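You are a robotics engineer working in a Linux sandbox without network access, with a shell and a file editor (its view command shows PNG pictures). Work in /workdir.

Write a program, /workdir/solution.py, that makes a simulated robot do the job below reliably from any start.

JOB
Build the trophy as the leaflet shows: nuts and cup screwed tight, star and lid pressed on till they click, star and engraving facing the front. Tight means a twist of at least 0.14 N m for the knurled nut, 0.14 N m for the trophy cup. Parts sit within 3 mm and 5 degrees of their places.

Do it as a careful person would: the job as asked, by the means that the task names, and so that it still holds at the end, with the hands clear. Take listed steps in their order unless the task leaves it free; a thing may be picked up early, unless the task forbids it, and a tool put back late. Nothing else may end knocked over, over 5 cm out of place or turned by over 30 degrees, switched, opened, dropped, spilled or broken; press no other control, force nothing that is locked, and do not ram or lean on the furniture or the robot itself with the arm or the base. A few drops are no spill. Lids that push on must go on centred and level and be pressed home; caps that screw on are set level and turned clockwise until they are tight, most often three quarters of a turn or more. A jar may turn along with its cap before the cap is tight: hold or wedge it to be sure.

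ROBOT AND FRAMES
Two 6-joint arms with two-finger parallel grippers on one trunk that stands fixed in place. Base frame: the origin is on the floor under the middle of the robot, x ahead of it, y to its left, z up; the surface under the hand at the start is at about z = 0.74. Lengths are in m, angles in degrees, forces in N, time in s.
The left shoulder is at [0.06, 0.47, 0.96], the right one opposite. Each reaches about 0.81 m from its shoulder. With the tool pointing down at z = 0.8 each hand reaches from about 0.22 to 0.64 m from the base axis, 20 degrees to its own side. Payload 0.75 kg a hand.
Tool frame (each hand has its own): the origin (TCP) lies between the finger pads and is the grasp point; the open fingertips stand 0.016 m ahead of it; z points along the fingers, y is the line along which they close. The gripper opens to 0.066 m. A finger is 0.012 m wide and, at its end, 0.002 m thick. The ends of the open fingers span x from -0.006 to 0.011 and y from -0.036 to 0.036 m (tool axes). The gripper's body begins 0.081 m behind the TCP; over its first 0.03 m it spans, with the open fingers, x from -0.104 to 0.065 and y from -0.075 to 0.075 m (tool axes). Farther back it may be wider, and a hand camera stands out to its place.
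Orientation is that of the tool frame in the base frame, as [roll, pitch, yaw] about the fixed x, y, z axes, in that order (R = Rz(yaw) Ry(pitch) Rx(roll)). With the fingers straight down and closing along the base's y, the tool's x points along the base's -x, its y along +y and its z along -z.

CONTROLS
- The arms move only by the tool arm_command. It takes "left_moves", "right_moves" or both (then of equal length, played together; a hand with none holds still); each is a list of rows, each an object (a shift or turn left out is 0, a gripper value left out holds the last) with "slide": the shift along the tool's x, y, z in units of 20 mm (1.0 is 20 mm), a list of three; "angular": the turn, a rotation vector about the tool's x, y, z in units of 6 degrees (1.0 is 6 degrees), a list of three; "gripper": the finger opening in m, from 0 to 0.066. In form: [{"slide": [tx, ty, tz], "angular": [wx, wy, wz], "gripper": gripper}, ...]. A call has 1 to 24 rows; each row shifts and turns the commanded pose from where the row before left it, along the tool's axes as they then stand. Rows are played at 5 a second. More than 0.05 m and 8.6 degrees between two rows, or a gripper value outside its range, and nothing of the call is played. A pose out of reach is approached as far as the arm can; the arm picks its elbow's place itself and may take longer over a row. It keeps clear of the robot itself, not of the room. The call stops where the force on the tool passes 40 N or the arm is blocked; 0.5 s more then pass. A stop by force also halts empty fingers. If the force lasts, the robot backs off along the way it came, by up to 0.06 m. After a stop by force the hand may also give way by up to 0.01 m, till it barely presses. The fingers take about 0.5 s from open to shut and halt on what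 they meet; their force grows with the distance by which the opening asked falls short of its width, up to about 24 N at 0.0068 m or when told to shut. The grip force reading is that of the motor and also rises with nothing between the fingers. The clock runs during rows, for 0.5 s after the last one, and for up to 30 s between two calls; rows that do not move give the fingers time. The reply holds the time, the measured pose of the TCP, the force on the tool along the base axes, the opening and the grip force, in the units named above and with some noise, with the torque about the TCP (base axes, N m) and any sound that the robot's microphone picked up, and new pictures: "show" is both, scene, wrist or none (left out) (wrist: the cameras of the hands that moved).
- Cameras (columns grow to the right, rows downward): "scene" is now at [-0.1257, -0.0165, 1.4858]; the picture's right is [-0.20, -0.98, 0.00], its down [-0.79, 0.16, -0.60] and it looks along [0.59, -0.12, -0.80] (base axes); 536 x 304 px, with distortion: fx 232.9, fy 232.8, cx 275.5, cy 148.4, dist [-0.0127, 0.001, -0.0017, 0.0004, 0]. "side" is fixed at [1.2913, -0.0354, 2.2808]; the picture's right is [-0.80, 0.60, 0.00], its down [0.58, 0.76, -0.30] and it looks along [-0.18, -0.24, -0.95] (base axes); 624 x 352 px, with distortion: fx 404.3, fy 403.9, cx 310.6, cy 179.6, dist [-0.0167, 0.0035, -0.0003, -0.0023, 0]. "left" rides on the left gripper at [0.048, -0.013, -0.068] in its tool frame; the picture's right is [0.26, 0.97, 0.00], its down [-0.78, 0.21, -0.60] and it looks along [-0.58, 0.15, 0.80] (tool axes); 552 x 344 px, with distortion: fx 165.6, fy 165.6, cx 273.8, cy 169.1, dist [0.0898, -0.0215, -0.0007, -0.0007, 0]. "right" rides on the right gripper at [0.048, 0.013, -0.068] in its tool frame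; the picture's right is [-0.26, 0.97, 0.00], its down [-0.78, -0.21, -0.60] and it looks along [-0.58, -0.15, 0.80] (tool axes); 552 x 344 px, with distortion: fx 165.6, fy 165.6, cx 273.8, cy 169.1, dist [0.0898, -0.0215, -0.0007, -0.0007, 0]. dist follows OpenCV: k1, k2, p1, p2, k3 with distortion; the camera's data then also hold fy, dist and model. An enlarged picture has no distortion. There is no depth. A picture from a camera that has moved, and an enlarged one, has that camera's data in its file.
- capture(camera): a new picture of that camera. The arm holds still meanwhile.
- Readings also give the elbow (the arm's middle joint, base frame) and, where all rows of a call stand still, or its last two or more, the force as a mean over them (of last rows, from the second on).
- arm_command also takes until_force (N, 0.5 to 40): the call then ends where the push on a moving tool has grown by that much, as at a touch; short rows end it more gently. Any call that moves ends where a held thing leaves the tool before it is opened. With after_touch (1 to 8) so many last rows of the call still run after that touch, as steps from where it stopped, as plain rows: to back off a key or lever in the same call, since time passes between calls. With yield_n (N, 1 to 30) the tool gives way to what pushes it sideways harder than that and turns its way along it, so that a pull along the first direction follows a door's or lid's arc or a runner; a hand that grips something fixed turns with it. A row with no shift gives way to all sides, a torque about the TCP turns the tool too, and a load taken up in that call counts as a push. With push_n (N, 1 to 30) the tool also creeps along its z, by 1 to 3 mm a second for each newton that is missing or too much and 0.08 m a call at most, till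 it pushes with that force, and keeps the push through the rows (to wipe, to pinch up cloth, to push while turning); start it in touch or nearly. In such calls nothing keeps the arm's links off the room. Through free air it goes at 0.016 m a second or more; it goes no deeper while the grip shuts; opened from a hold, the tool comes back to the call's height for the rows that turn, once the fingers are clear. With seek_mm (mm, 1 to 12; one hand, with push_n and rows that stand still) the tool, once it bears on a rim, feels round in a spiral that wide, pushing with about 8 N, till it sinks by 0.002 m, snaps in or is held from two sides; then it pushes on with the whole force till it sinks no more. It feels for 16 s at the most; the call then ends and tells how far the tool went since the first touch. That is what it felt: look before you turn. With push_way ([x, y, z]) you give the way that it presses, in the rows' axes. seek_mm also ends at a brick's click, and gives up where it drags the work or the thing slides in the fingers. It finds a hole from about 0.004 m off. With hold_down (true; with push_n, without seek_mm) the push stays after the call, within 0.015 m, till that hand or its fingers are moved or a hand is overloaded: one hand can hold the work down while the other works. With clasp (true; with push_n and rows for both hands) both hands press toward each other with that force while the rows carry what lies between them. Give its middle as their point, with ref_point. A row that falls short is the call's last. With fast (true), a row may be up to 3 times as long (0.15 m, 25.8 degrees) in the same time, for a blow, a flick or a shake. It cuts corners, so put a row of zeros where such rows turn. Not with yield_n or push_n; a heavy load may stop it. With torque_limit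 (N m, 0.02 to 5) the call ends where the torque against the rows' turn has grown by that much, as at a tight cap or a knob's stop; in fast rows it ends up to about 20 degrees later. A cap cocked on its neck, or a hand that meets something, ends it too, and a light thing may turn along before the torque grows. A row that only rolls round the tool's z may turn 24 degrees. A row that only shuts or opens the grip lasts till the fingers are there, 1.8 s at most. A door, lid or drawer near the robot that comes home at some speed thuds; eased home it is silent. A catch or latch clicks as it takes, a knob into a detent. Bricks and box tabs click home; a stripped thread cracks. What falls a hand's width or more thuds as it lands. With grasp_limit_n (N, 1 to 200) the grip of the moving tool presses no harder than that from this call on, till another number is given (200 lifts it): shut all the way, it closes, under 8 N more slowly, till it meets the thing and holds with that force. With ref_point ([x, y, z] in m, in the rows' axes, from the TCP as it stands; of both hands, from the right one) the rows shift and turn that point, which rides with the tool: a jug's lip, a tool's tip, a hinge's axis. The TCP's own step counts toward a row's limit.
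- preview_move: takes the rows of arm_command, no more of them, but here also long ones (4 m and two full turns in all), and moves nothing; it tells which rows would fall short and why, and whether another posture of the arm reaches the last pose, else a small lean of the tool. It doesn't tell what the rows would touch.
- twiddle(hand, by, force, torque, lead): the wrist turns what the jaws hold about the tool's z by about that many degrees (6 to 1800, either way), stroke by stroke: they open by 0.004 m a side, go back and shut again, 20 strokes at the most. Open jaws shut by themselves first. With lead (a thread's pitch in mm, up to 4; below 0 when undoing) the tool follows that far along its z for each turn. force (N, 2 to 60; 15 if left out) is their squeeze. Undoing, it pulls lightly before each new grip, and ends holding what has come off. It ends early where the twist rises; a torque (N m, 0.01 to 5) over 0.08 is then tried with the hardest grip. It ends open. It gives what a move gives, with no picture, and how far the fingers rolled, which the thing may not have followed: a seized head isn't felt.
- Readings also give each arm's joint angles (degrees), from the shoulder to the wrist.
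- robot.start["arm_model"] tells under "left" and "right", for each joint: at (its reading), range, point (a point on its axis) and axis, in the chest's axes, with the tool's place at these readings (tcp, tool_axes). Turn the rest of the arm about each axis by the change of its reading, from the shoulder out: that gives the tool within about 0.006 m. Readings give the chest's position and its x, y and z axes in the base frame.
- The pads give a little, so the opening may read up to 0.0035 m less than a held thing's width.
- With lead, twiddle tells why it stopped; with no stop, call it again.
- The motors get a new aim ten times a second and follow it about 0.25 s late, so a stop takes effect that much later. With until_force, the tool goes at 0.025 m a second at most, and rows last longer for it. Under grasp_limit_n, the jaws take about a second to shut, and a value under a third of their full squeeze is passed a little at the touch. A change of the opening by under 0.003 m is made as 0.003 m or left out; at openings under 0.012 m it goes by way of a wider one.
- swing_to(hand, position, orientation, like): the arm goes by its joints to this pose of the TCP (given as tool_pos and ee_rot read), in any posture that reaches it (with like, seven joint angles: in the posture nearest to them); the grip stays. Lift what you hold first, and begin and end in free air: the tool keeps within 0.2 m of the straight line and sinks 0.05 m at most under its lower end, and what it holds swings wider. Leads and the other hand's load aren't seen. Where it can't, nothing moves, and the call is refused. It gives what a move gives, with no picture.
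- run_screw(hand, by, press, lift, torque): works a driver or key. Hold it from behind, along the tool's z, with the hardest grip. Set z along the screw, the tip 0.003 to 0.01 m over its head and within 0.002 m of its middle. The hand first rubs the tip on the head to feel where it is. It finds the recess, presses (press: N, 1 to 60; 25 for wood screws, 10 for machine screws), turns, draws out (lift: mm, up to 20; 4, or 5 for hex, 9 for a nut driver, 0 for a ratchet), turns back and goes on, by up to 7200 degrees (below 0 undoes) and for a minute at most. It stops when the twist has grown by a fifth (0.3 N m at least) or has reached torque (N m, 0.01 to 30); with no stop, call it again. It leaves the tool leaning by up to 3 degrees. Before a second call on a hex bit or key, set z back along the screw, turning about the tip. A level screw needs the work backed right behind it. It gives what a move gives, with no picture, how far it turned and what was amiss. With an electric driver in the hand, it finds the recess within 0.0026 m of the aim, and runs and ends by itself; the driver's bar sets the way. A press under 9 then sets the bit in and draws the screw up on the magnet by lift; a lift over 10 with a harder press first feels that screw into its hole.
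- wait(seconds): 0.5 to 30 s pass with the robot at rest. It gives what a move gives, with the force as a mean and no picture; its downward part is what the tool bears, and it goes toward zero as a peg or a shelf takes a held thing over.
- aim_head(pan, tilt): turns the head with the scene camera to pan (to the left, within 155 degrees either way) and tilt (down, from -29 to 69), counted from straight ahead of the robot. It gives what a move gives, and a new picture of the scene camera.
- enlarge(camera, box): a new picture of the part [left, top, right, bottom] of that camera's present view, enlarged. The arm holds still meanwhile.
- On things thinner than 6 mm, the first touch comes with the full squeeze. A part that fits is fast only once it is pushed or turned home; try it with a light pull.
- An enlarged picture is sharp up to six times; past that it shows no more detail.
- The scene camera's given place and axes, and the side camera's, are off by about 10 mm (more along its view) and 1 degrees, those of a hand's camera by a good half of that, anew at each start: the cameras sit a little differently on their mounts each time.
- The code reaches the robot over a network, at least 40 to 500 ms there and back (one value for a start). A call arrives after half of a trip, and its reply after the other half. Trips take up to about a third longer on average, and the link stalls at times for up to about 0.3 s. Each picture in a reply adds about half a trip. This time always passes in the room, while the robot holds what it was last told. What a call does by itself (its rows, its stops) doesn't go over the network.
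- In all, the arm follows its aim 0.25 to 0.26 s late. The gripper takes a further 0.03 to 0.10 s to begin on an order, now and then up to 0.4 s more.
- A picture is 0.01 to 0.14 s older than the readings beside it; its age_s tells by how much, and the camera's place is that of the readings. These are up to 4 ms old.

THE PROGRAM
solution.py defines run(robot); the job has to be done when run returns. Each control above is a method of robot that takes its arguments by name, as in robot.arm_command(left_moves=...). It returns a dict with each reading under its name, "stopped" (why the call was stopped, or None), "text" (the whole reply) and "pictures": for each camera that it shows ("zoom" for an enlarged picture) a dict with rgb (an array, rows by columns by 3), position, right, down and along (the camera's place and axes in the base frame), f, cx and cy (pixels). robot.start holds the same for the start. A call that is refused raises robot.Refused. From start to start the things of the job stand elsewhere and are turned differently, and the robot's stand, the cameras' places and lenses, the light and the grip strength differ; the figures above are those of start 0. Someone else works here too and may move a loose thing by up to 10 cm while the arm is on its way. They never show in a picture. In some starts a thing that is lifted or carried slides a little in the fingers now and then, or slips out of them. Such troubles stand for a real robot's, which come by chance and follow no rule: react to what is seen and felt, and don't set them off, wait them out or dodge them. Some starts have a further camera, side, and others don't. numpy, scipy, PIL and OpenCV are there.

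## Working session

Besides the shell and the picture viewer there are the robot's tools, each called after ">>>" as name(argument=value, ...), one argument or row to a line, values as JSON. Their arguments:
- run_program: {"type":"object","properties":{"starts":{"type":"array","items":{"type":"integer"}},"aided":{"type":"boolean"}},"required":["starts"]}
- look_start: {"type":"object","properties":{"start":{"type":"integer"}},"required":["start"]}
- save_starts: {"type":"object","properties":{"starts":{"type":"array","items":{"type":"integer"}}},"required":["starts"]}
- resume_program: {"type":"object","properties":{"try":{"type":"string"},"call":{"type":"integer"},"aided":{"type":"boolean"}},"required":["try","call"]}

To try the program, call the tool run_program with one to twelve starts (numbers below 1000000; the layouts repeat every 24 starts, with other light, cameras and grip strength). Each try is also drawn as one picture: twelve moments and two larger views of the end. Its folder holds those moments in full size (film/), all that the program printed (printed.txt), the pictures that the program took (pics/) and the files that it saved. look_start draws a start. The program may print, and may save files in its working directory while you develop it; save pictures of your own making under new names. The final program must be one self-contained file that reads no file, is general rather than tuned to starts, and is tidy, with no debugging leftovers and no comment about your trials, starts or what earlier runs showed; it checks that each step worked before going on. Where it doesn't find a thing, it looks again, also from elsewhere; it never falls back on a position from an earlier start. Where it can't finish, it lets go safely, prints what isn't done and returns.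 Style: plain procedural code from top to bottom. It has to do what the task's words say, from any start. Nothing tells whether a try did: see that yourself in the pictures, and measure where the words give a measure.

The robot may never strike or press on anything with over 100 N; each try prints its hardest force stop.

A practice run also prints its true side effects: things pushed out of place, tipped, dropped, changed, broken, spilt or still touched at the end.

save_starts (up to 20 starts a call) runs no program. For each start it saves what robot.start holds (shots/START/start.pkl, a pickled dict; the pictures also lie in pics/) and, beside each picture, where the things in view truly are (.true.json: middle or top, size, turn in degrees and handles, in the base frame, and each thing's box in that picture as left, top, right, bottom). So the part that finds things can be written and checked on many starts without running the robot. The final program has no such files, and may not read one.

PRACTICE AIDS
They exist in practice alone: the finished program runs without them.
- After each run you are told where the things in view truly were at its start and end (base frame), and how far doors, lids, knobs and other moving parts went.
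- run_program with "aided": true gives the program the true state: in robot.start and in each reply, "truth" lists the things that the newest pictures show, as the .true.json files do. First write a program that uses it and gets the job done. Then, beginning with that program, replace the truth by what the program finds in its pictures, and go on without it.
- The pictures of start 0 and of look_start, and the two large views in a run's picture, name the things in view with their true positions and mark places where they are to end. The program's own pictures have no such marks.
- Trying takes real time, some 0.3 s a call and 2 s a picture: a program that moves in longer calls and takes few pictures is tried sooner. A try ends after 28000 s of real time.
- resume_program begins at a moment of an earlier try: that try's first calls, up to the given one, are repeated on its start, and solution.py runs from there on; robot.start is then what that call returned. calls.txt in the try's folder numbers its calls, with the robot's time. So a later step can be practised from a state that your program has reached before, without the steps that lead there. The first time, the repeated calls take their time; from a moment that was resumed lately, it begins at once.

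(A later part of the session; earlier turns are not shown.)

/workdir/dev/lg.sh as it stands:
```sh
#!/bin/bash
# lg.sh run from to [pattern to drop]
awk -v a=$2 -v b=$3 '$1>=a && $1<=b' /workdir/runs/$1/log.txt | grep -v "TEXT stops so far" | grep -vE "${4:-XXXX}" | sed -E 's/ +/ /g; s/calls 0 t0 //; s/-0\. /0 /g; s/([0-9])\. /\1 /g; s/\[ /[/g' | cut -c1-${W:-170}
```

```bash
cd /workdir && W=160 dev/lg.sh 032_start11 42 200 "set_grip|has_room|steer|settle|TEXT|SOUND|pick|approach.*True|take_hold.*True|build|reg sh|fit |plan_clearing.*None|travel|lower|carry_out.*True|thread_on.*True" | grep -vE "glide calls 1 t[0-4] " | head -60;  W=160 dev/lg.sh 032_start1 42 131 "set_grip|has_room|steer|settle|TEXT|SOUND|pick|approach.*True|take_hold.*True|build|reg sh|fit locate|fit base|plan_clearing.*None|travel|lower|glide|carry_out.*True|thread_on.*True" | head -40
```

```text
 47 87 125 glide calls 1 t7 left [4.5 -3.9 0.1 0.1 -0.1 -0.4]
 48 90 133 glide calls 1 t8 left [3.7 -3.3 0 -0.1 0 -0.6]
 49 92 143 glide calls 1 t9 left [2 -1 -0.1 0 -0.2 -0.3]
 50 94 147 haul calls 4 t29 
 56 107 164 base_from_head calls 1 t1 base [-196.6 -0.3] yaw 2.7 (known [-198.5 -0.7] 0.0) TRUE []
 56 107 164 drag_base calls 15 t69 
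 56 107 184 plan_aside calls 0 t20 == ASIDE foot left 7.9 az-39 ln39 q[-37,63,51,-5,26,5] -> az50 ln40 q[-35,30,123,62,46,-139] [-235 385.]
 71 155 242 glide calls 1 t5 left [-0.7 -0.4 0.2 -0.1 0.1 -0.4]
 76 160 255 set_down calls 9 t32 -> True
 76 160 255 set_aside calls 20 t91 
 84 184 296 glide calls 1 t9 left [-3.3 2.6 -0.6 -0.1 0.2 0.3]
 85 187 305 glide calls 1 t9 left [-4.9 2.4 -0.7 -0.1 0 0.3]
 86 189 315 glide calls 1 t10 left [-0.7 1 0 0.4 0.1 -0.3]
 86 189 315 haul calls 3 t29 
 93 203 338 base_from_head calls 2 t3 base [-153.7 -3.2] yaw 2.5 (known [-145.3 1.3] 2.7) TRUE []
 100 222 369 glide calls 1 t6 left [-1.1 0.2 -0.4 -0.1 0 -0.2]
 100 222 369 haul calls 1 t6 
 106 236 394 base_from_head calls 1 t1 base [-146.4 -0.3] yaw 3.6 (known [-145.8 0.5] 2.5) TRUE []
 106 236 394 drag_base calls 30 t140 
 106 236 413 ==== STEP star
 106 236 429 plan_move calls 0 t15 == star left 14.9 h6 az-47 ln37 UP q[-29,57,59,-25,29,-154] -> az77 ln35 UP q[-25,45,84,36,66,42] RELAY [-119 400.] t100 roug
 115 282 483 glide calls 1 t6 left [0.8 0.1 -0.1 -0.2 -0.2 0 ]
 119 297 516 glide calls 1 t7 left [3.1 -0.5 5.1 0 -0.5 -0.5]
 125 303 541 bear_down calls 1 t4 F2 at [2.7 0 5.8 0.4 -0.1 0 ] w [3 -0.7 4.4 -0.19 -0.23 -0.25]
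 130 308 557 set_down calls 15 t74 -> True
 130 308 570 plan_move calls 0 t13 == star left 11.5 h8 az4 ln17 UP q[-12,32,105,7,27,159] -> az30 ln20 UP q[-16,33,103,24,32,112] RELAY [-119 400.] t100 rough0
 136 334 607 glide calls 1 t5 left [0.6 0.5 0.4 0.2 0 0.2]
 139 339 618 glide calls 1 t5 left [0.8 -0.5 0.1 -0.2 -0.1 -0.1]
 141 342 623 bear_down calls 1 t3 F2 at [-0.3 -0.2 -0.7 0.2 -0.1 0.5] w [5.2 0.4 5.5 -0.1 -0.35 -0.09]
 145 346 635 set_down calls 9 t28 -> True
 145 346 636 plan_move calls 0 t1 == star left 4.8 h9 az45 ln54 q[-31,42,105,76,54,-117] -> az-14 ln48 UP q[-54,55,66,57,34,97] 
 153 365 670 glide calls 1 t6 left [0 -0.2 -1.5 -0.1 0.1 -0.1]
 154 365 671 base_from_head calls 1 t1 base [-146.4 -0.2] yaw 3.6 (known [-146.4 -0.3] 3.6) TRUE [([0.508, -0.016, 0.821], -86.0, 0)]
 165 385 715 enter calls 6 t18 True at [1.3 0.3 3.7 0 0.7 -0.2]
 168 387 723 bear_down calls 1 t4 F8 at [1.1 0.7 1.2 -0.1 -0.2 -0.9] w [12.2 -15.5 7.2 0.2 -0.12 0.34]
 169 388 727 bear_down calls 1 t5 F16 at [1 0.5 0.2 -0.4 -0.4 -0.8] w [10.5 -8.3 18.3 -0.18 -0.13 -0.06]
 170 389 732 bear_down calls 1 t4 F21 at [1 0.6 0 -0.3 -0.7 -0.9] w [12.5 -11.8 23.6 0.01 -0.28 0.28]
 171 390 736 bear_down calls 1 t5 F26 at [1.1 0.6 -0.1 -0.5 -0.9 -0.9] w [9.9 -10.2 30 0.16 -0.17 0.21]
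 172 391 741 bear_down calls 1 t4 F30 at [1.1 0.6 -0.2 -0.5 -1.1 -0.9] w [6.4 -3.3 33.9 0.1 -0.37 0.14]
 172 391 741 press calls 5 t23 -> None
 176 396 754 height_on_place star 0.17 at [0 0.3 0.2 0 0 -0.4] TRUE [([0.522, -0.014, 0.813], 93.0, 0)]
 176 396 754 judge calls 1 t1 star felt False done True
 176 396 754 ==== STEP foot
 176 396 762 plan_move calls 0 t8 == foot left 3.4 h7 az-123 ln31 q[-42,39,100,-49,46,117] -> az-26 ln32 q[-45,48,71,17,32,-33] 
 180 411 778 approach calls 4 t16 -> False
 189 419 791 base_from_head calls 1 t1 base [-146.5 -0.1] yaw 3.7 (known [-146.4 -0.3] 3.6) TRUE []
 189 419 796 survey calls 9 t18 
 189 419 796 carry_out calls 13 t34 -> False
 189 419 802 plan_move calls 0 t5 == foot left 3.5 h7 az-130 ln31 q[-2,37,101,-30,65,146] -> az-26 ln32 q[-46,48,71,18,32,-33] 
 198 446 829 base_from_head calls 1 t1 base [-146.5 -0.1] yaw 3.7 (known [-146.4 -0.3] 3.6) TRUE [([0.508, -0.016, 0.821], -86.0, 0)]
 42 65 87 fit prepare base sh0.88 n3859 su3 moved [-1.7 0 -0.2 0 0 -0.1] at [-144.8 0.3 -0.2] tilt 0.0 t0.3
 42 65 87 prepare calls 40 t85 -> True
 42 65 106 plan_clearing short column ([], array([0., 0.]))
 42 65 122 plan_aside calls 0 t16 == ASIDE short column right 7.5 az44 ln40 q[28,58,58,23,26,-33] -> az-70 ln40 q[14,36,105,-57,50,128] [-145 -385.]
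 53 115 173 fit measure_held short column sh0.94 n135 su0 moved [-0.2 0.4 -0.5 -0.3 -0.1 0 ] at [-147.2 -385.3 29.6] tilt 0.3 t0.0
 53 115 173 fit measure_held short column sh0.94 n133 su0 moved [-0.2 0.3 -0.5 -0.3 0 0 ] at [-147.2 -385.3 29.6] tilt 0.4 t0.1
 53 115 173 fit measure_held short column sh0.94 n134 su1 moved [-0.1 0.2 -0.5 -0.3 -0.1 0 ] at [-147.1 -385.4 29.6] tilt 0.3 t0.0
 61 125 189 set_down calls 11 t27 -> True
 61 125 189 set_aside calls 19 t83 
 61 125 191 ==== STEP star
 61 125 204 plan_move calls 0 t13 == star right 12.1 h9 az44 ln41 q[50,62,51,-9,27,-16] -> az94 ln40 q[9,41,95,50,52,-146] RELAY [-160 -149.] t100 rough0
 73 167 265 fit measure_held star sh0.91 n216 su1 moved [0.5 0.3 -0.7 -0.2 0 0.3] at [-160.2 -149 45.3] tilt 99.5 t0.0
 73 167 265 fit measure_held star sh0.91 n216 su0 moved [0.5 0.3 -0.7 -0.1 0 0.2] at [-160.2 -149 45.3] tilt 99.5 t0.1
 73 167 265 fit measure_held star sh0.81 n214 su1 moved [0.3 -0.1 -0.4 0 -0.1 0.1] at [-160.3 -149.4 45.6] tilt 99.6 t0.0
 78 174 280 bear_down calls 1 t3 F2 at [0 -1 0 0 -0.3 -0.4] w [6.3 2.5 4.9 -0.08 -0.01 0.04]
 82 179 291 set_down calls 12 t47 -> True
 82 179 292 plan_move calls 0 t1 == star right 4.7 h9 az99 ln47 q[6,45,92,55,62,-151] -> az18 ln56 UP q[46,41,103,-126,27,-33] 
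 92 192 321 base_from_head calls 1 t1 base [-144.5 0.2] yaw 0.1 (known [-144.8 0.3] 0.0) TRUE [([0.51, -0.115, 0.821], -90.0, 0)]
 96 202 344 fit measure_held star sh0.88 n216 su2 moved [-0.2 0 1.3 -0.1 -0.1 -0.2] at [-136.2 -3.7 44.5] tilt 0.8 t0.0
 96 202 344 fit measure_held star sh0.88 n216 su0 moved [-0.2 0 1.4 -0.1 -0.1 -0.2] at [-136.2 -3.7 44.5] tilt 0.8 t0.1
 96 202 344 fit measure_held star sh0.79 n215 su1 moved [0.3 0.2 0.6 -0.3 0.4 0.2] at [-136.1 -3.6 43.7] tilt 1.3 t0.0
 99 204 351 fit measure_held star sh0.88 n217 su1 moved [-0.4 -0.2 0.7 0.2 -0.4 -0.3] at [-131.4 -1 50 ] tilt 0.7 t0.0
 99 204 351 fit measure_held star sh0.89 n217 su0 moved [-0.4 -0.2 0.7 0.3 -0.4 -0.2] at [-131.4 -0.9 50 ] tilt 0.7 t0.1
 99 204 351 fit measure_held star sh0.84 n216 su0 moved [0 0 0.2 0 0.1 -0.7] at [-131.2 -0.9 49.5] tilt 0.1 t0.0
 104 210 365 enter calls 5 t14 True at [1 0.4 5.1 0.1 -0.4 -0.1]
 106 210 367 fit measure_held star sh0.87 n217 su1 moved [-0.4 -0.2 0.5 0.5 -0.1 0.8] at [-131.4 0 34.1] tilt 0.9 t0.0
 106 210 367 fit measure_held star sh0.87 n217 su0 moved [-0.5 -0.2 0.5 0.3 -0.2 0.5] at [-131.4 -0.1 34.2] tilt 0.9 t0.1
 106 210 367 fit measure_held star sh0.83 n216 su0 moved [-0.1 -0.1 0.1 0 0.1 -0.2] at [-131.2 -0.2 33.8] tilt 0.4 t0.0
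 107 212 372 bear_down calls 1 t4 F8 at [1 0.4 2.1 0.3 -0.5 0.6] w [9.4 8.7 7.8 0.03 0.32 0.1 ]
 108 212 375 bear_down calls 1 t3 F16 at [1.1 0.2 1.8 -0.1 -0.7 0.5] w [2.6 -2.6 21.8 0 0.19 0.32]
 109 214 379 bear_down calls 1 t4 F21 at [1.3 0.1 1.6 0 -0.7 0.4] w [5.1 0.2 24.3 0.07 -0.06 0.38]
 110 215 384 bear_down calls 1 t5 F26 at [1.1 0.1 1.7 -0.1 -0.6 0 ] w [1.3 -4.3 29.1 0.13 -0.42 0.22]
 111 216 389 bear_down calls 1 t5 F30 at [1.3 0.1 1.6 0.1 -0.7 -0.2] w [3.5 -3.3 34.8 0.09 0.17 0.5 ]
 111 216 389 press calls 5 t21 -> None
 115 221 403 fit <genexpr> star sh0.89 n249 su0 moved [0.3 -0.2 0.8 -0.1 0.3 -0.1] at [-130.6 0 32.2] tilt 0.3 t0.1
 115 221 403 height_on_place star 2.39 at [0.1 -0.3 2.4 0 0 -0.1] TRUE [([0.524, -0.115, 0.814], 90.0, 0)]
 115 221 403 judge calls 1 t1 star felt False done False
 116 221 404 base_from_head calls 1 t1 base [-144.6 0.1] yaw 0.1 (known [-144.8 0.3] 0.0) TRUE [([0.51, -0.115, 0.821], -90.0, 0)]
 118 223 407 fit <genexpr> star sh0.90 n250 su0 moved [0.1 0.1 0.2 -0.1 0.4 0 ] at [-130.7 0 32.3] tilt 0.4 t0.0
 118 223 407 height_on_place star 2.57 at [0 -0.3 2.6 0 0 -0.1] TRUE [([0.524, -0.115, 0.814], 90.0, 0)]
```

```bash
cd /workdir && W=135 dev/lg.sh 032_start11 336 776 "set_grip|has_room|steer|settle|TEXT|SOUND|pick|approach.*True|take_hold.*True|build|reg sh|fit |travel|lower|glide|carry_out.*True|thread_on.*True|quick_stroke|STOPPED|judge|firm_stroke" | sed -E 's/TRUE.*//; s/base_from_head calls [0-9] t[0-9]+ //; s/\(known.*//; s/height_on_place/H/; s/ at \[.*//' | awk '{ if ($4=="H" || $4=="base") {printf "%s:", $1; for(i=4;i<=NF;i++) printf "%s ", $i; printf "| "} else print "\n"$0 }' | grep -v "^$" | cut -c1-700
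```

```text
336:H deck 0.49 | 
 336 701 1289 ==== STEP nut
 336 701 1295 plan_move calls 0 t6 == nut right 3.0 h9 az-80 ln16 q[34,35,98,-18,56,123] -> az53 ln15 q[39,48,47,4,70,-18] 
345:base [-145.9 0 ] yaw 3.8 | 
 351 736 1340 enter calls 2 t3 True
 352 737 1343 bear_down calls 1 t3 F3
 353 738 1346 bear_down calls 1 t3 F4
 354 741 1355 twist True 50 moved [-0.1 -0.2 -0.1 0.3 -0.2 -49.8] width 22.7 w [-13 -13.5 1.2 0.31 -0.2 0.12]
358:H nut 6.6 | 359:base [-146 -0.] yaw 3.8 | 
 359 746 1368 plan_stroke calls 0 t2 == stroke right az93 ln32 q[32,47,51,30,69,-73] 110 cost 4.3
361:H nut 5.92 | 373:base [-145.9 0 ] yaw 3.8 | 374:H nut 4.93 | 381:base [-145.8 0 ] yaw 3.9 | 382:H nut 3.13 | 389:base [-146 -0.] yaw 3.9 | 390:H nut 1.5 | 394:base [-145.8 0 ] yaw 3.9 | 395:H nut 0.43 | 
 400 866 1718 twist False 110 moved [0.1 -0.9 -0.1 -0.1 0.1 -27.5] width 22.1 w [-3.3 -4 -1.1 0.2 0.33 0.18]
 401 868 1724 twist True 18 moved [0.5 -0.3 -0.4 -0.1 -0.3 -17.2] width 22.1 w [9.1 6.5 -0.3 0.28 -0.12 0.18]
403:H nut 0.17 | 
 407 875 1747 twist False 110 moved [-0.2 0.4 0 -0.5 0 -2.8] width 21.9 w [-15.1 -8.4 -3.3 0.22 0.1 0.07]
 408 877 1756 twist True 18 moved [0.4 0.3 -0.6 -0.3 -0.6 -17.1] width 22.1 w [19.6 12 -0.5 -0.13 0.16 0.24]
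410:H nut 0.21 | 
 411 882 1768 screw calls 52 t401 -> True
 411 882 1768 finish calls 53 t402 
 411 882 1770 plan_move calls 0 t2 == nut left 3.2 h9 az-101 ln28 q[-18,36,100,-43,47,113] -> az-16 ln27 q[-47,43,59,15,54,-38] 
421:base [-145.7 -0.1] yaw 3.8 | 
 428 915 1811 enter calls 4 t9 True
 429 916 1814 bear_down calls 1 t4 F3
 430 917 1818 bear_down calls 1 t4 F4
 431 920 1827 twist True 50 moved [0.5 0.3 -0.3 0.1 0.3 -49.7] width 22.7 w [-20 15 4.9 -0.06 -0.38 0.1 ]
435:H nut 6.26 | 436:base [-145.8 -0.1] yaw 3.9 | 
 436 924 1839 plan_stroke calls 0 t2 == stroke left az13 ln36 q[-52,51,46,32,71,-74] 110 cost 4.3
438:H nut 7.09 | 451:base [-145.3 0.2] yaw 4.0 | 452:H nut 4.95 | 459:base [-144.9 0.5] yaw 4.3 | 460:H nut 3.52 | 467:base [-144.9 0.7] yaw 4.5 | 468:H nut 1.52 | 472:base [-144.3 0.9] yaw 4.6 | 473:H nut 0.59 | 475:base [-144.3 1 ] yaw 4.7 | 476:H nut 0.3 | 
 481 1050 2065 twist False 110 moved [-0.6 -0.1 0.1 -0.2 0.6 -1.8] width 22.4 w [-17.9 22.3 -1.7 -0.14 -0.33 -0.13]
 482 1052 2068 twist True 18 moved [2.2 0.3 -0.1 0 0 -17.4] width 22.7 w [12.6 -16.5 0.6 0.41 0.19 0.36]
484:H nut 0.45 | 
 489 1059 2080 twist False 110 moved [1.3 0.3 0.1 0 0.5 -2 ] width 21.9 w [-19.9 26.6 -8.6 -0.15 -0.33 -0.22]
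 490 1061 2085 twist True 18 moved [3.1 1 -0.3 -0.5 0 -17.2] width 22.4 w [12.7 -15.7 -0.1 0.48 0.2 0.46]
492:H nut 0.42 | 
 493 1066 2091 screw calls 57 t253 -> True
 493 1066 2091 finish calls 58 t254 
 493 1066 2091 ==== STEP riser
 493 1066 2094 plan_move calls 0 t4 == riser right 3.3 h7 az-59 ln32 q[26,32,112,-50,46,123] -> az44 ln32 q[45,44,59,-1,46,-2] 
502:base [-142.9 1.9] yaw 3.9 | 
 510 1100 2138 enter calls 4 t6 True
 514 1107 2153 bear_down calls 1 t3 F2
518:H riser -0.26 | 
 518 1112 2168 ==== STEP short column
 518 1112 2172 plan_move calls 0 t4 == short column right 2.5 h18 az-9 ln32 q[64,39,99,-50,44,107] -> az44 ln32 q[45,43,56,-1,50,-2] 
527:base [-142.7 1.9] yaw 3.8 | 
 542 1151 2222 enter calls 12 t17 True
 546 1157 2234 bear_down calls 1 t2 F2
550:H short column 0.43 | 
 550 1161 2242 ==== STEP collar
 550 1161 2248 plan_move calls 0 t6 == collar right 2.4 h7 az-49 ln32 q[18,40,94,-48,43,101] -> az49 ln32 q[44,43,53,3,53,-10] 
557:base [-142.7 1.9] yaw 3.9 | 
 564 1192 2294 enter calls 4 t7 True
 571 1200 2324 bear_down calls 1 t4 F2
575:H collar -0.03 | 
 575 1204 2334 ==== STEP cup
 575 1204 2348 plan_move calls 0 t14 == cup right 9.5 h54 az38 ln33 q[20,55,60,19,35,-54] -> az-90 ln29 q[23,30,110,-33,59,133] RELAY [
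 592 1248 2410 set_down calls 9 t28 -> True
 592 1248 2412 plan_move calls 0 t2 == cup right 2.5 h54 az94 ln34 UP q[-11,30,113,42,56,48] -> az64 ln44 q[39,36,60,24,47,-39] 
601:base [-142.8 1.8] yaw 3.8 | 
 643 1314 2540 enter calls 38 t94 False
 651 1322 2553 enter calls 5 t8 True
 652 1323 2557 bear_down calls 1 t4 F3
 653 1324 2560 bear_down calls 1 t3 F4
 654 1327 2569 twist True 50 moved [-0.1 0 0 -0.1 0 -49.9] width 51.8 w [-14.8 -19.4 -3 0.29 -0.12 0.18]
658:H cup 6.45 | 659:base [-142.7 1.7] yaw 3.8 | 
 659 1331 2579 plan_stroke calls 0 t1 == stroke right az74 ln47 q[36,37,59,37,50,-57] 70 cost 5.9
661:H cup 6.55 | 675:base [-142.6 1.7] yaw 3.8 | 676:H cup 5.13 | 683:base [-142.6 1.8] yaw 3.9 | 684:H cup 4.03 | 691:base [-142.8 1.8] yaw 3.9 | 692:H cup 3.05 | 699:base [-142.8 1.8] yaw 4.0 | 700:H cup 2.38 | 706:base [-143 1.9] yaw 4.3 | 707:H cup 1.02 | 
 711 1496 3032 twist True 70 moved [0.4 0.2 -0.2 0.1 -0.2 -69.4] width 53.2 w [-15 -22.9 0.1 0.16 -0.16 0.28]
713:H cup 0.88 | 
 715 1505 3067 twist True 70 moved [0.2 -0.4 -0.2 0.3 -0.1 -69.8] width 51.8 w [-13.1 -21.7 -0.2 0.3 -0.01 0.24]
717:H cup 0.63 | 
 720 1515 3102 twist True 70 moved [0.5 0.1 0.3 0.3 -0.1 -69.7] width 52.4 w [-11.4 -19.6 1 0.3 0.02 0.22]
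722:H cup 0.47 | 
 724 1524 3133 twist True 70 moved [0.3 -0.6 -0.1 0.2 -0.1 -69.5] width 53.2 w [-10.1 -18.6 -0.2 0.24 0.08 0.26]
726:H cup 0.47 | 
 728 1532 3160 twist True 70 moved [1 -0.9 0.2 0.4 0 -69.6] width 52.4 w [-11.9 -19.1 -0.4 0.28 0.02 0.24]
730:H cup -0.05 | 
 732 1540 3186 twist True 70 moved [1.6 -0.4 -0.2 -0.5 -0.4 -69.3] width 51.6 w [-4.7 -8.9 1.8 0 0.16 0.29]
734:H cup -0.23 | 
 737 1547 3203 twist False 70 moved [-2.4 2 0.5 -0.5 0 -10.2] width 51.6 w [-15.1 -8.5 -7.7 0.08 -0.15 -0.13]
 738 1548 3209 twist True 7 moved [1.2 0.9 -0.7 0 -0.5 -6.5] width 52.1 w [18.1 15.6 2.3 -0.01 0.49 0.61]
740:H cup 0.29 | 
 745 1556 3231 twist False 70 moved [-3.7 2.4 0.1 -0.6 0.1 -1.3] width 52.9 w [-16.1 -12.4 -4.1 0.31 0.03 0 ]
 746 1557 3236 twist True 7 moved [0.9 1.8 -0.2 -0.1 -0.5 -6.4] width 52.1 w [21.5 16.2 0.5 -0.08 0.27 0.44]
748:H cup -0.15 | 
 749 1562 3243 screw calls 90 t665 -> True
 749 1562 3243 finish calls 91 t666 
 749 1562 3243 ==== STEP lid
 749 1562 3245 plan_move calls 0 t1 == lid right 2.7 h28 az-30 ln39 q[24,50,73,-50,45,85] -> az33 ln39 q[48,36,51,-12,55,15] 
757:base [-146.1 3.3] yaw 7.0 | 
 765 1589 3290 enter calls 5 t12 True
 768 1591 3298 bear_down calls 1 t5 F8
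 769 1592 3302 bear_down calls 1 t4 F16
 770 1593 3307 bear_down calls 1 t5 F19
 770 1593 3307 press calls 3 t14 -> None
774:H lid 0.02 | 
 776 1605 3325 end
```

```bash
cd /workdir && ls && wc -l src/*.py && cat src/a_head.py src/b_geom.py
```

```text
__pycache__
dev
mk.sh
pics
py
runs
shots
solution.py
src
src_bak_1
src_bak_2
src_bak_3
src_bak_4
src_old
start0
    24 src/a_head.py
   228 src/b_geom.py
    91 src/c_models.py
   269 src/d_vision.py
   172 src/e_find.py
   105 src/f_arm.py
   175 src/g_motion.py
   377 src/h_plan.py
   229 src/i_look.py
   288 src/j_hands.py
   295 src/k_job.py
  2253 total
"""Builds the trophy with two soft arms, steered by the head camera and the hand cameras.

The mat's printed grid is the ruler of the job: every picture is registered against it, which gives the true pose
of the camera and so of the hand. Parts are found and measured by fitting their outlines to the edges in pictures.
Poses are 4 x 4 matrices in the mat's frame: its origin is the middle of the mat's top, x points away from the robot.
"""
import re
from itertools import product

import cv2
import numpy as np
from scipy.spatial import ConvexHull
from scipy.spatial.distance import cdist
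from scipy.spatial.transform import Rotation

MM = 0.001
DEG = np.pi / 180
UP = np.array([0.0, 0.0, 1.0])
TABLE_HEIGHT = 0.740
TABLE_Z = -0.012
MAT_HALF = np.array([0.265, 0.430])
GRID = 0.050


# ---------------------------------------------------------------- poses

def unit(v):
    v = np.asarray(v, float)
    return v / np.maximum(np.linalg.norm(v, axis=-1, keepdims=True), 1e-12)


def turn(rotvec):
    return Rotation.from_rotvec(np.array(rotvec, float)).as_matrix()


def rotvec(R):
    return Rotation.from_matrix(np.array(R, float)).as_rotvec()


def spin(axis, angles):
    c, s, R = np.cos(angles), np.sin(angles), np.zeros(np.shape(angles) + (3, 3))
    i, j = (axis + 1) % 3, (axis + 2) % 3
    R[..., axis, axis], R[..., i, i], R[..., j, j], R[..., i, j], R[..., j, i] = 1, c, c, -s, s
    return R


def pose(position=(0, 0, 0), R=np.eye(3)):
    T = np.eye(4)
    T[:3, :3], T[:3, 3] = R, position
    return T


def inverse(T):
    return pose(-T[:3, :3].T @ T[:3, 3], T[:3, :3].T)


def apply(T, points):
    return np.asarray(points, float) @ T[:3, :3].T + T[:3, 3]


def shifted(T, shift):
    return pose(T[:3, 3] + shift, T[:3, :3])


def nudged(T, step, pivot):
    """T turned about the pivot by step[3:] and shifted by step[:3], both in world axes."""
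    R = turn(step[3:])
    return pose(R @ (T[:3, 3] - pivot) + pivot + step[:3], R @ T[:3, :3])


def difference(A, B):
    """The shift and the turn, in world axes, that take pose B to pose A."""
    return np.r_[A[:3, 3] - B[:3, 3], rotvec(A[:3, :3] @ B[:3, :3].T)]


def between(A, B, share):
    return nudged(A, share * difference(B, A), A[:3, 3])


def least_turn(a, b):
    """The smallest rotation that takes direction a to direction b."""
    axis = np.cross(a, b)
    angle = np.arctan2(np.linalg.norm(axis), np.dot(a, b))
    if np.linalg.norm(axis) < 1e-9:
        axis = np.cross(a, [0.6, 0.8, 0.1])
    return turn(unit(axis) * angle)


def tilt_of(T):
    return np.arccos(np.clip(T[2, 2], -1, 1))


def upright(T):
    return pose(T[:3, 3], least_turn(T[:3, 2], UP) @ T[:3, :3])


def spread(shift, angle):
    """Covariance of a pose from its standard deviations (numbers, or one for each world axis)."""
    return np.diag(np.r_[np.ones(3) * shift, np.ones(3) * angle] ** 2)


def on_the_level(shift, angle):
    """Covariance of a pose that can only slide and turn on a level surface."""
    return spread([shift, shift, 0.2 * MM], [0.03 * DEG, 0.03 * DEG, angle])


# ---------------------------------------------------------------- solids
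# A solid is a set of convex pieces (what it hides and what it can hit), samples of its edges (what pictures show
# of it) and points on its skin. An edge sample holds a point, a tangent, the normals of the two faces that meet
# there, and 1 where the edge is sharp. Sizes are given in millimetres.

def convex_piece(points):
    hull = ConvexHull(points)
    planes = hull.equations[np.unique(hull.equations.round(5), axis=0, return_index=True)[1]]
    corners = points[hull.vertices]
    middle = (corners.min(0) + corners.max(0)) / 2
    return {'planes': planes, 'corners': corners, 'middle': middle,
            'radius': np.linalg.norm(corners - middle, axis=1).max()}


def along(a, b, step):
    count = max(1, int(round(np.linalg.norm(b - a) / step)))
    return a + (b - a) * ((np.arange(count) + 0.5) / count)[:, None]


def edge_rows(points, tangent, normal_a, normal_b, sharp):
    columns = [np.broadcast_to(c, points.shape) for c in (points, unit(tangent), normal_a, normal_b)]
    return np.hstack(columns + [np.full((len(points), 1), float(sharp))])


def lathe(profile, bores=(), at=(0, 0, 0), sides=72):
    """A turned solid from its (radius, height) outline, bottom to top; bores are circles on its end faces."""
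    profile = np.array(profile, float) * MM
    outline = np.vstack([[0, profile[0, 1]], profile, [0, profile[-1, 1]]])
    slopes = unit(np.diff(outline, axis=0))
    normals = np.c_[slopes[:, 1], -slopes[:, 0]]
    angles = np.arange(sides) * 2 * np.pi / sides

    def ring(rz, a):
        return np.c_[rz[0] * np.cos(a), rz[0] * np.sin(a), np.full(len(a), rz[1])]

    edges, pieces, skin = [], [], []
    for k, corner in enumerate(profile):
        some = angles[::1 if corner[0] > 8 * MM else 3]
        if np.linalg.det(normals[k:k + 2]) > 0:
            edges.append(edge_rows(ring(corner, some), ring((1, 0), some + np.pi / 2), ring(normals[k], some),
                                   ring(normals[k + 1], some), normals[k] @ normals[k + 1] < np.cos(45 * DEG)))
    for radius, height in np.array(bores, float).reshape(-1, 2) * MM:
        face = UP if height > profile[0, 1] else -UP
        edges.append(edge_rows(ring((radius, height), angles[::3]), ring((1, 0), angles[::3] + np.pi / 2),
                               face, face, True))
    for k in range(len(outline) - 1):
        low, high = outline[k], outline[k + 1]
        for rz in np.vstack([low, along(low, high, 5 * MM)]):
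            skin.append(ring(rz, np.linspace(0, 2 * np.pi, int(2 * np.pi * rz[0] / (5 * MM)) + 2)[1:]))
        if high[1] - low[1] > 0.1 * MM:
            pieces.append(convex_piece(np.vstack([ring(low, angles[::3]), ring(high, angles[::3])])))
            for rz in along(low, high, 1.8 * MM):
                edges.append(edge_rows(ring(rz, angles), ring(high - low, angles),
                                       ring(normals[k], angles - np.pi / sides),
                                       ring(normals[k], angles + np.pi / sides), False))
    return placed({'pieces': pieces, 'edges': np.vstack(edges), 'skin': np.vstack(skin)}, pose(np.array(at) * MM))


def prism(outline, low, high, step=2.5):
    """A prism along z over a counter-clockwise outline that is star-shaped about its middle."""
    outline, low, high, step = np.array(outline, float) * MM, low * MM, high * MM, step * MM
    middle = outline.mean(0)
    sides = unit(np.roll(outline, -1, 0) - outline)
    normals = np.c_[sides[:, 1], -sides[:, 0], np.zeros(len(sides))]
    convex = [np.cross(normals[k - 1], normals[k])[2] > 0 for k in range(len(outline))]

    def column(points):
        return np.array([[x, y, z] for x, y in points for z in (low, high)])

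    edges, pieces, skin = [], [], [column(outline)]
    for k, corner in enumerate(outline):
        following = outline[(k + 1) % len(outline)]
        for z, face in ((low, -UP), (high, UP)):
            edges.append(edge_rows(along(np.r_[corner, z], np.r_[following, z], step), np.r_[sides[k], 0],
                                   face, normals[k], True))
        if convex[k]:
            edges.append(edge_rows(along(np.r_[corner, low], np.r_[corner, high], step), UP,
                                   normals[k - 1], normals[k], True))
            pieces.append(convex_piece(column([middle, outline[k - 1], corner, following])))
        for rim in np.vstack([corner, along(corner, following, 2.5 * step)]):
            skin.append(along(np.r_[rim, low], np.r_[rim, high], 2.5 * step))
            skin.append(column(np.vstack([rim, along(rim, middle, 3 * step)])))
    if all(convex):
        pieces = [convex_piece(column(outline))]
    return {'pieces': pieces, 'edges': np.vstack(edges), 'skin': np.vstack(skin)}


def block(xs, ys, zs, step=2.5):
    return prism([(xs[0], ys[0]), (xs[1], ys[0]), (xs[1], ys[1]), (xs[0], ys[1])], zs[0], zs[1], step)


def placed(solid, T):
    R = T[:3, :3]
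    edges = solid['edges'].copy()
    edges[:, :3] = apply(T, edges[:, :3])
    edges[:, 3:12] = (edges[:, 3:12].reshape(-1, 3) @ R.T).reshape(-1, 9)
    return {'pieces': [convex_piece(apply(T, p['corners'])) for p in solid['pieces']], 'edges': edges,
            'skin': apply(T, solid['skin'])}


def joined(*solids):
    whole = {'pieces': [p for s in solids for p in s['pieces']],
             'edges': np.vstack([s['edges'] for s in solids]), 'skin': np.vstack([s['skin'] for s in solids])}
    corners = np.vstack([p['corners'] for p in whole['pieces']])
    whole['corners'] = corners[ConvexHull(corners).vertices]
    whole['middle'] = (corners.min(0) + corners.max(0)) / 2
    whole['radius'] = np.linalg.norm(corners - whole['middle'], axis=1).max()
    return whole


def hidden(points, eye, bodies, slack=0.4 * MM):
    """Which points lie behind one of the bodies, (solid, pose) pairs, as seen from the eye."""
    covered = np.zeros(len(points), bool)
    for solid, T in bodies:
        back = inverse(T)
        start = apply(back, eye)
        rays = apply(back, points) - start
        lengths = np.linalg.norm(rays, axis=1)
        rays = rays / lengths[:, None]
        for piece in solid['pieces']:
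            to_middle = piece['middle'] - start
            reach = rays @ to_middle
            close = np.flatnonzero((to_middle @ to_middle - reach ** 2 < (piece['radius'] - min(slack, 0)) ** 2)
                                   & (lengths > reach - piece['radius']) & ~covered)
            if len(close):
                outside = piece['planes'][:, :3] @ start + piece['planes'][:, 3] + slack
                rate = rays[close] @ piece['planes'][:, :3].T
                crossing = -outside / np.where(np.abs(rate) < 1e-9, 1e-9, rate)
                enter = np.where(rate <= -1e-9, crossing, 0).max(1).clip(0)
                leave = np.where(rate > -1e-9, crossing, np.inf).min(1)
                covered[close] = enter < np.minimum(leave, lengths[close])
    return covered


def depth_outside(solid, points):
    """About how far each point, given in the solid's frame, lies outside the solid (negative inside)."""
    gaps = np.full(len(points), 1.0)
    for piece in solid['pieces']:
        rough = np.linalg.norm(points - piece['middle'], axis=1) - piece['radius']
        close = rough < 30 * MM
        rough[close] = np.maximum(rough[close], (points[close] @ piece['planes'][:, :3].T
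                                                 + piece['planes'][:, 3]).max(1, initial=-1))
        gaps = np.minimum(gaps, rough)
    return gaps
```

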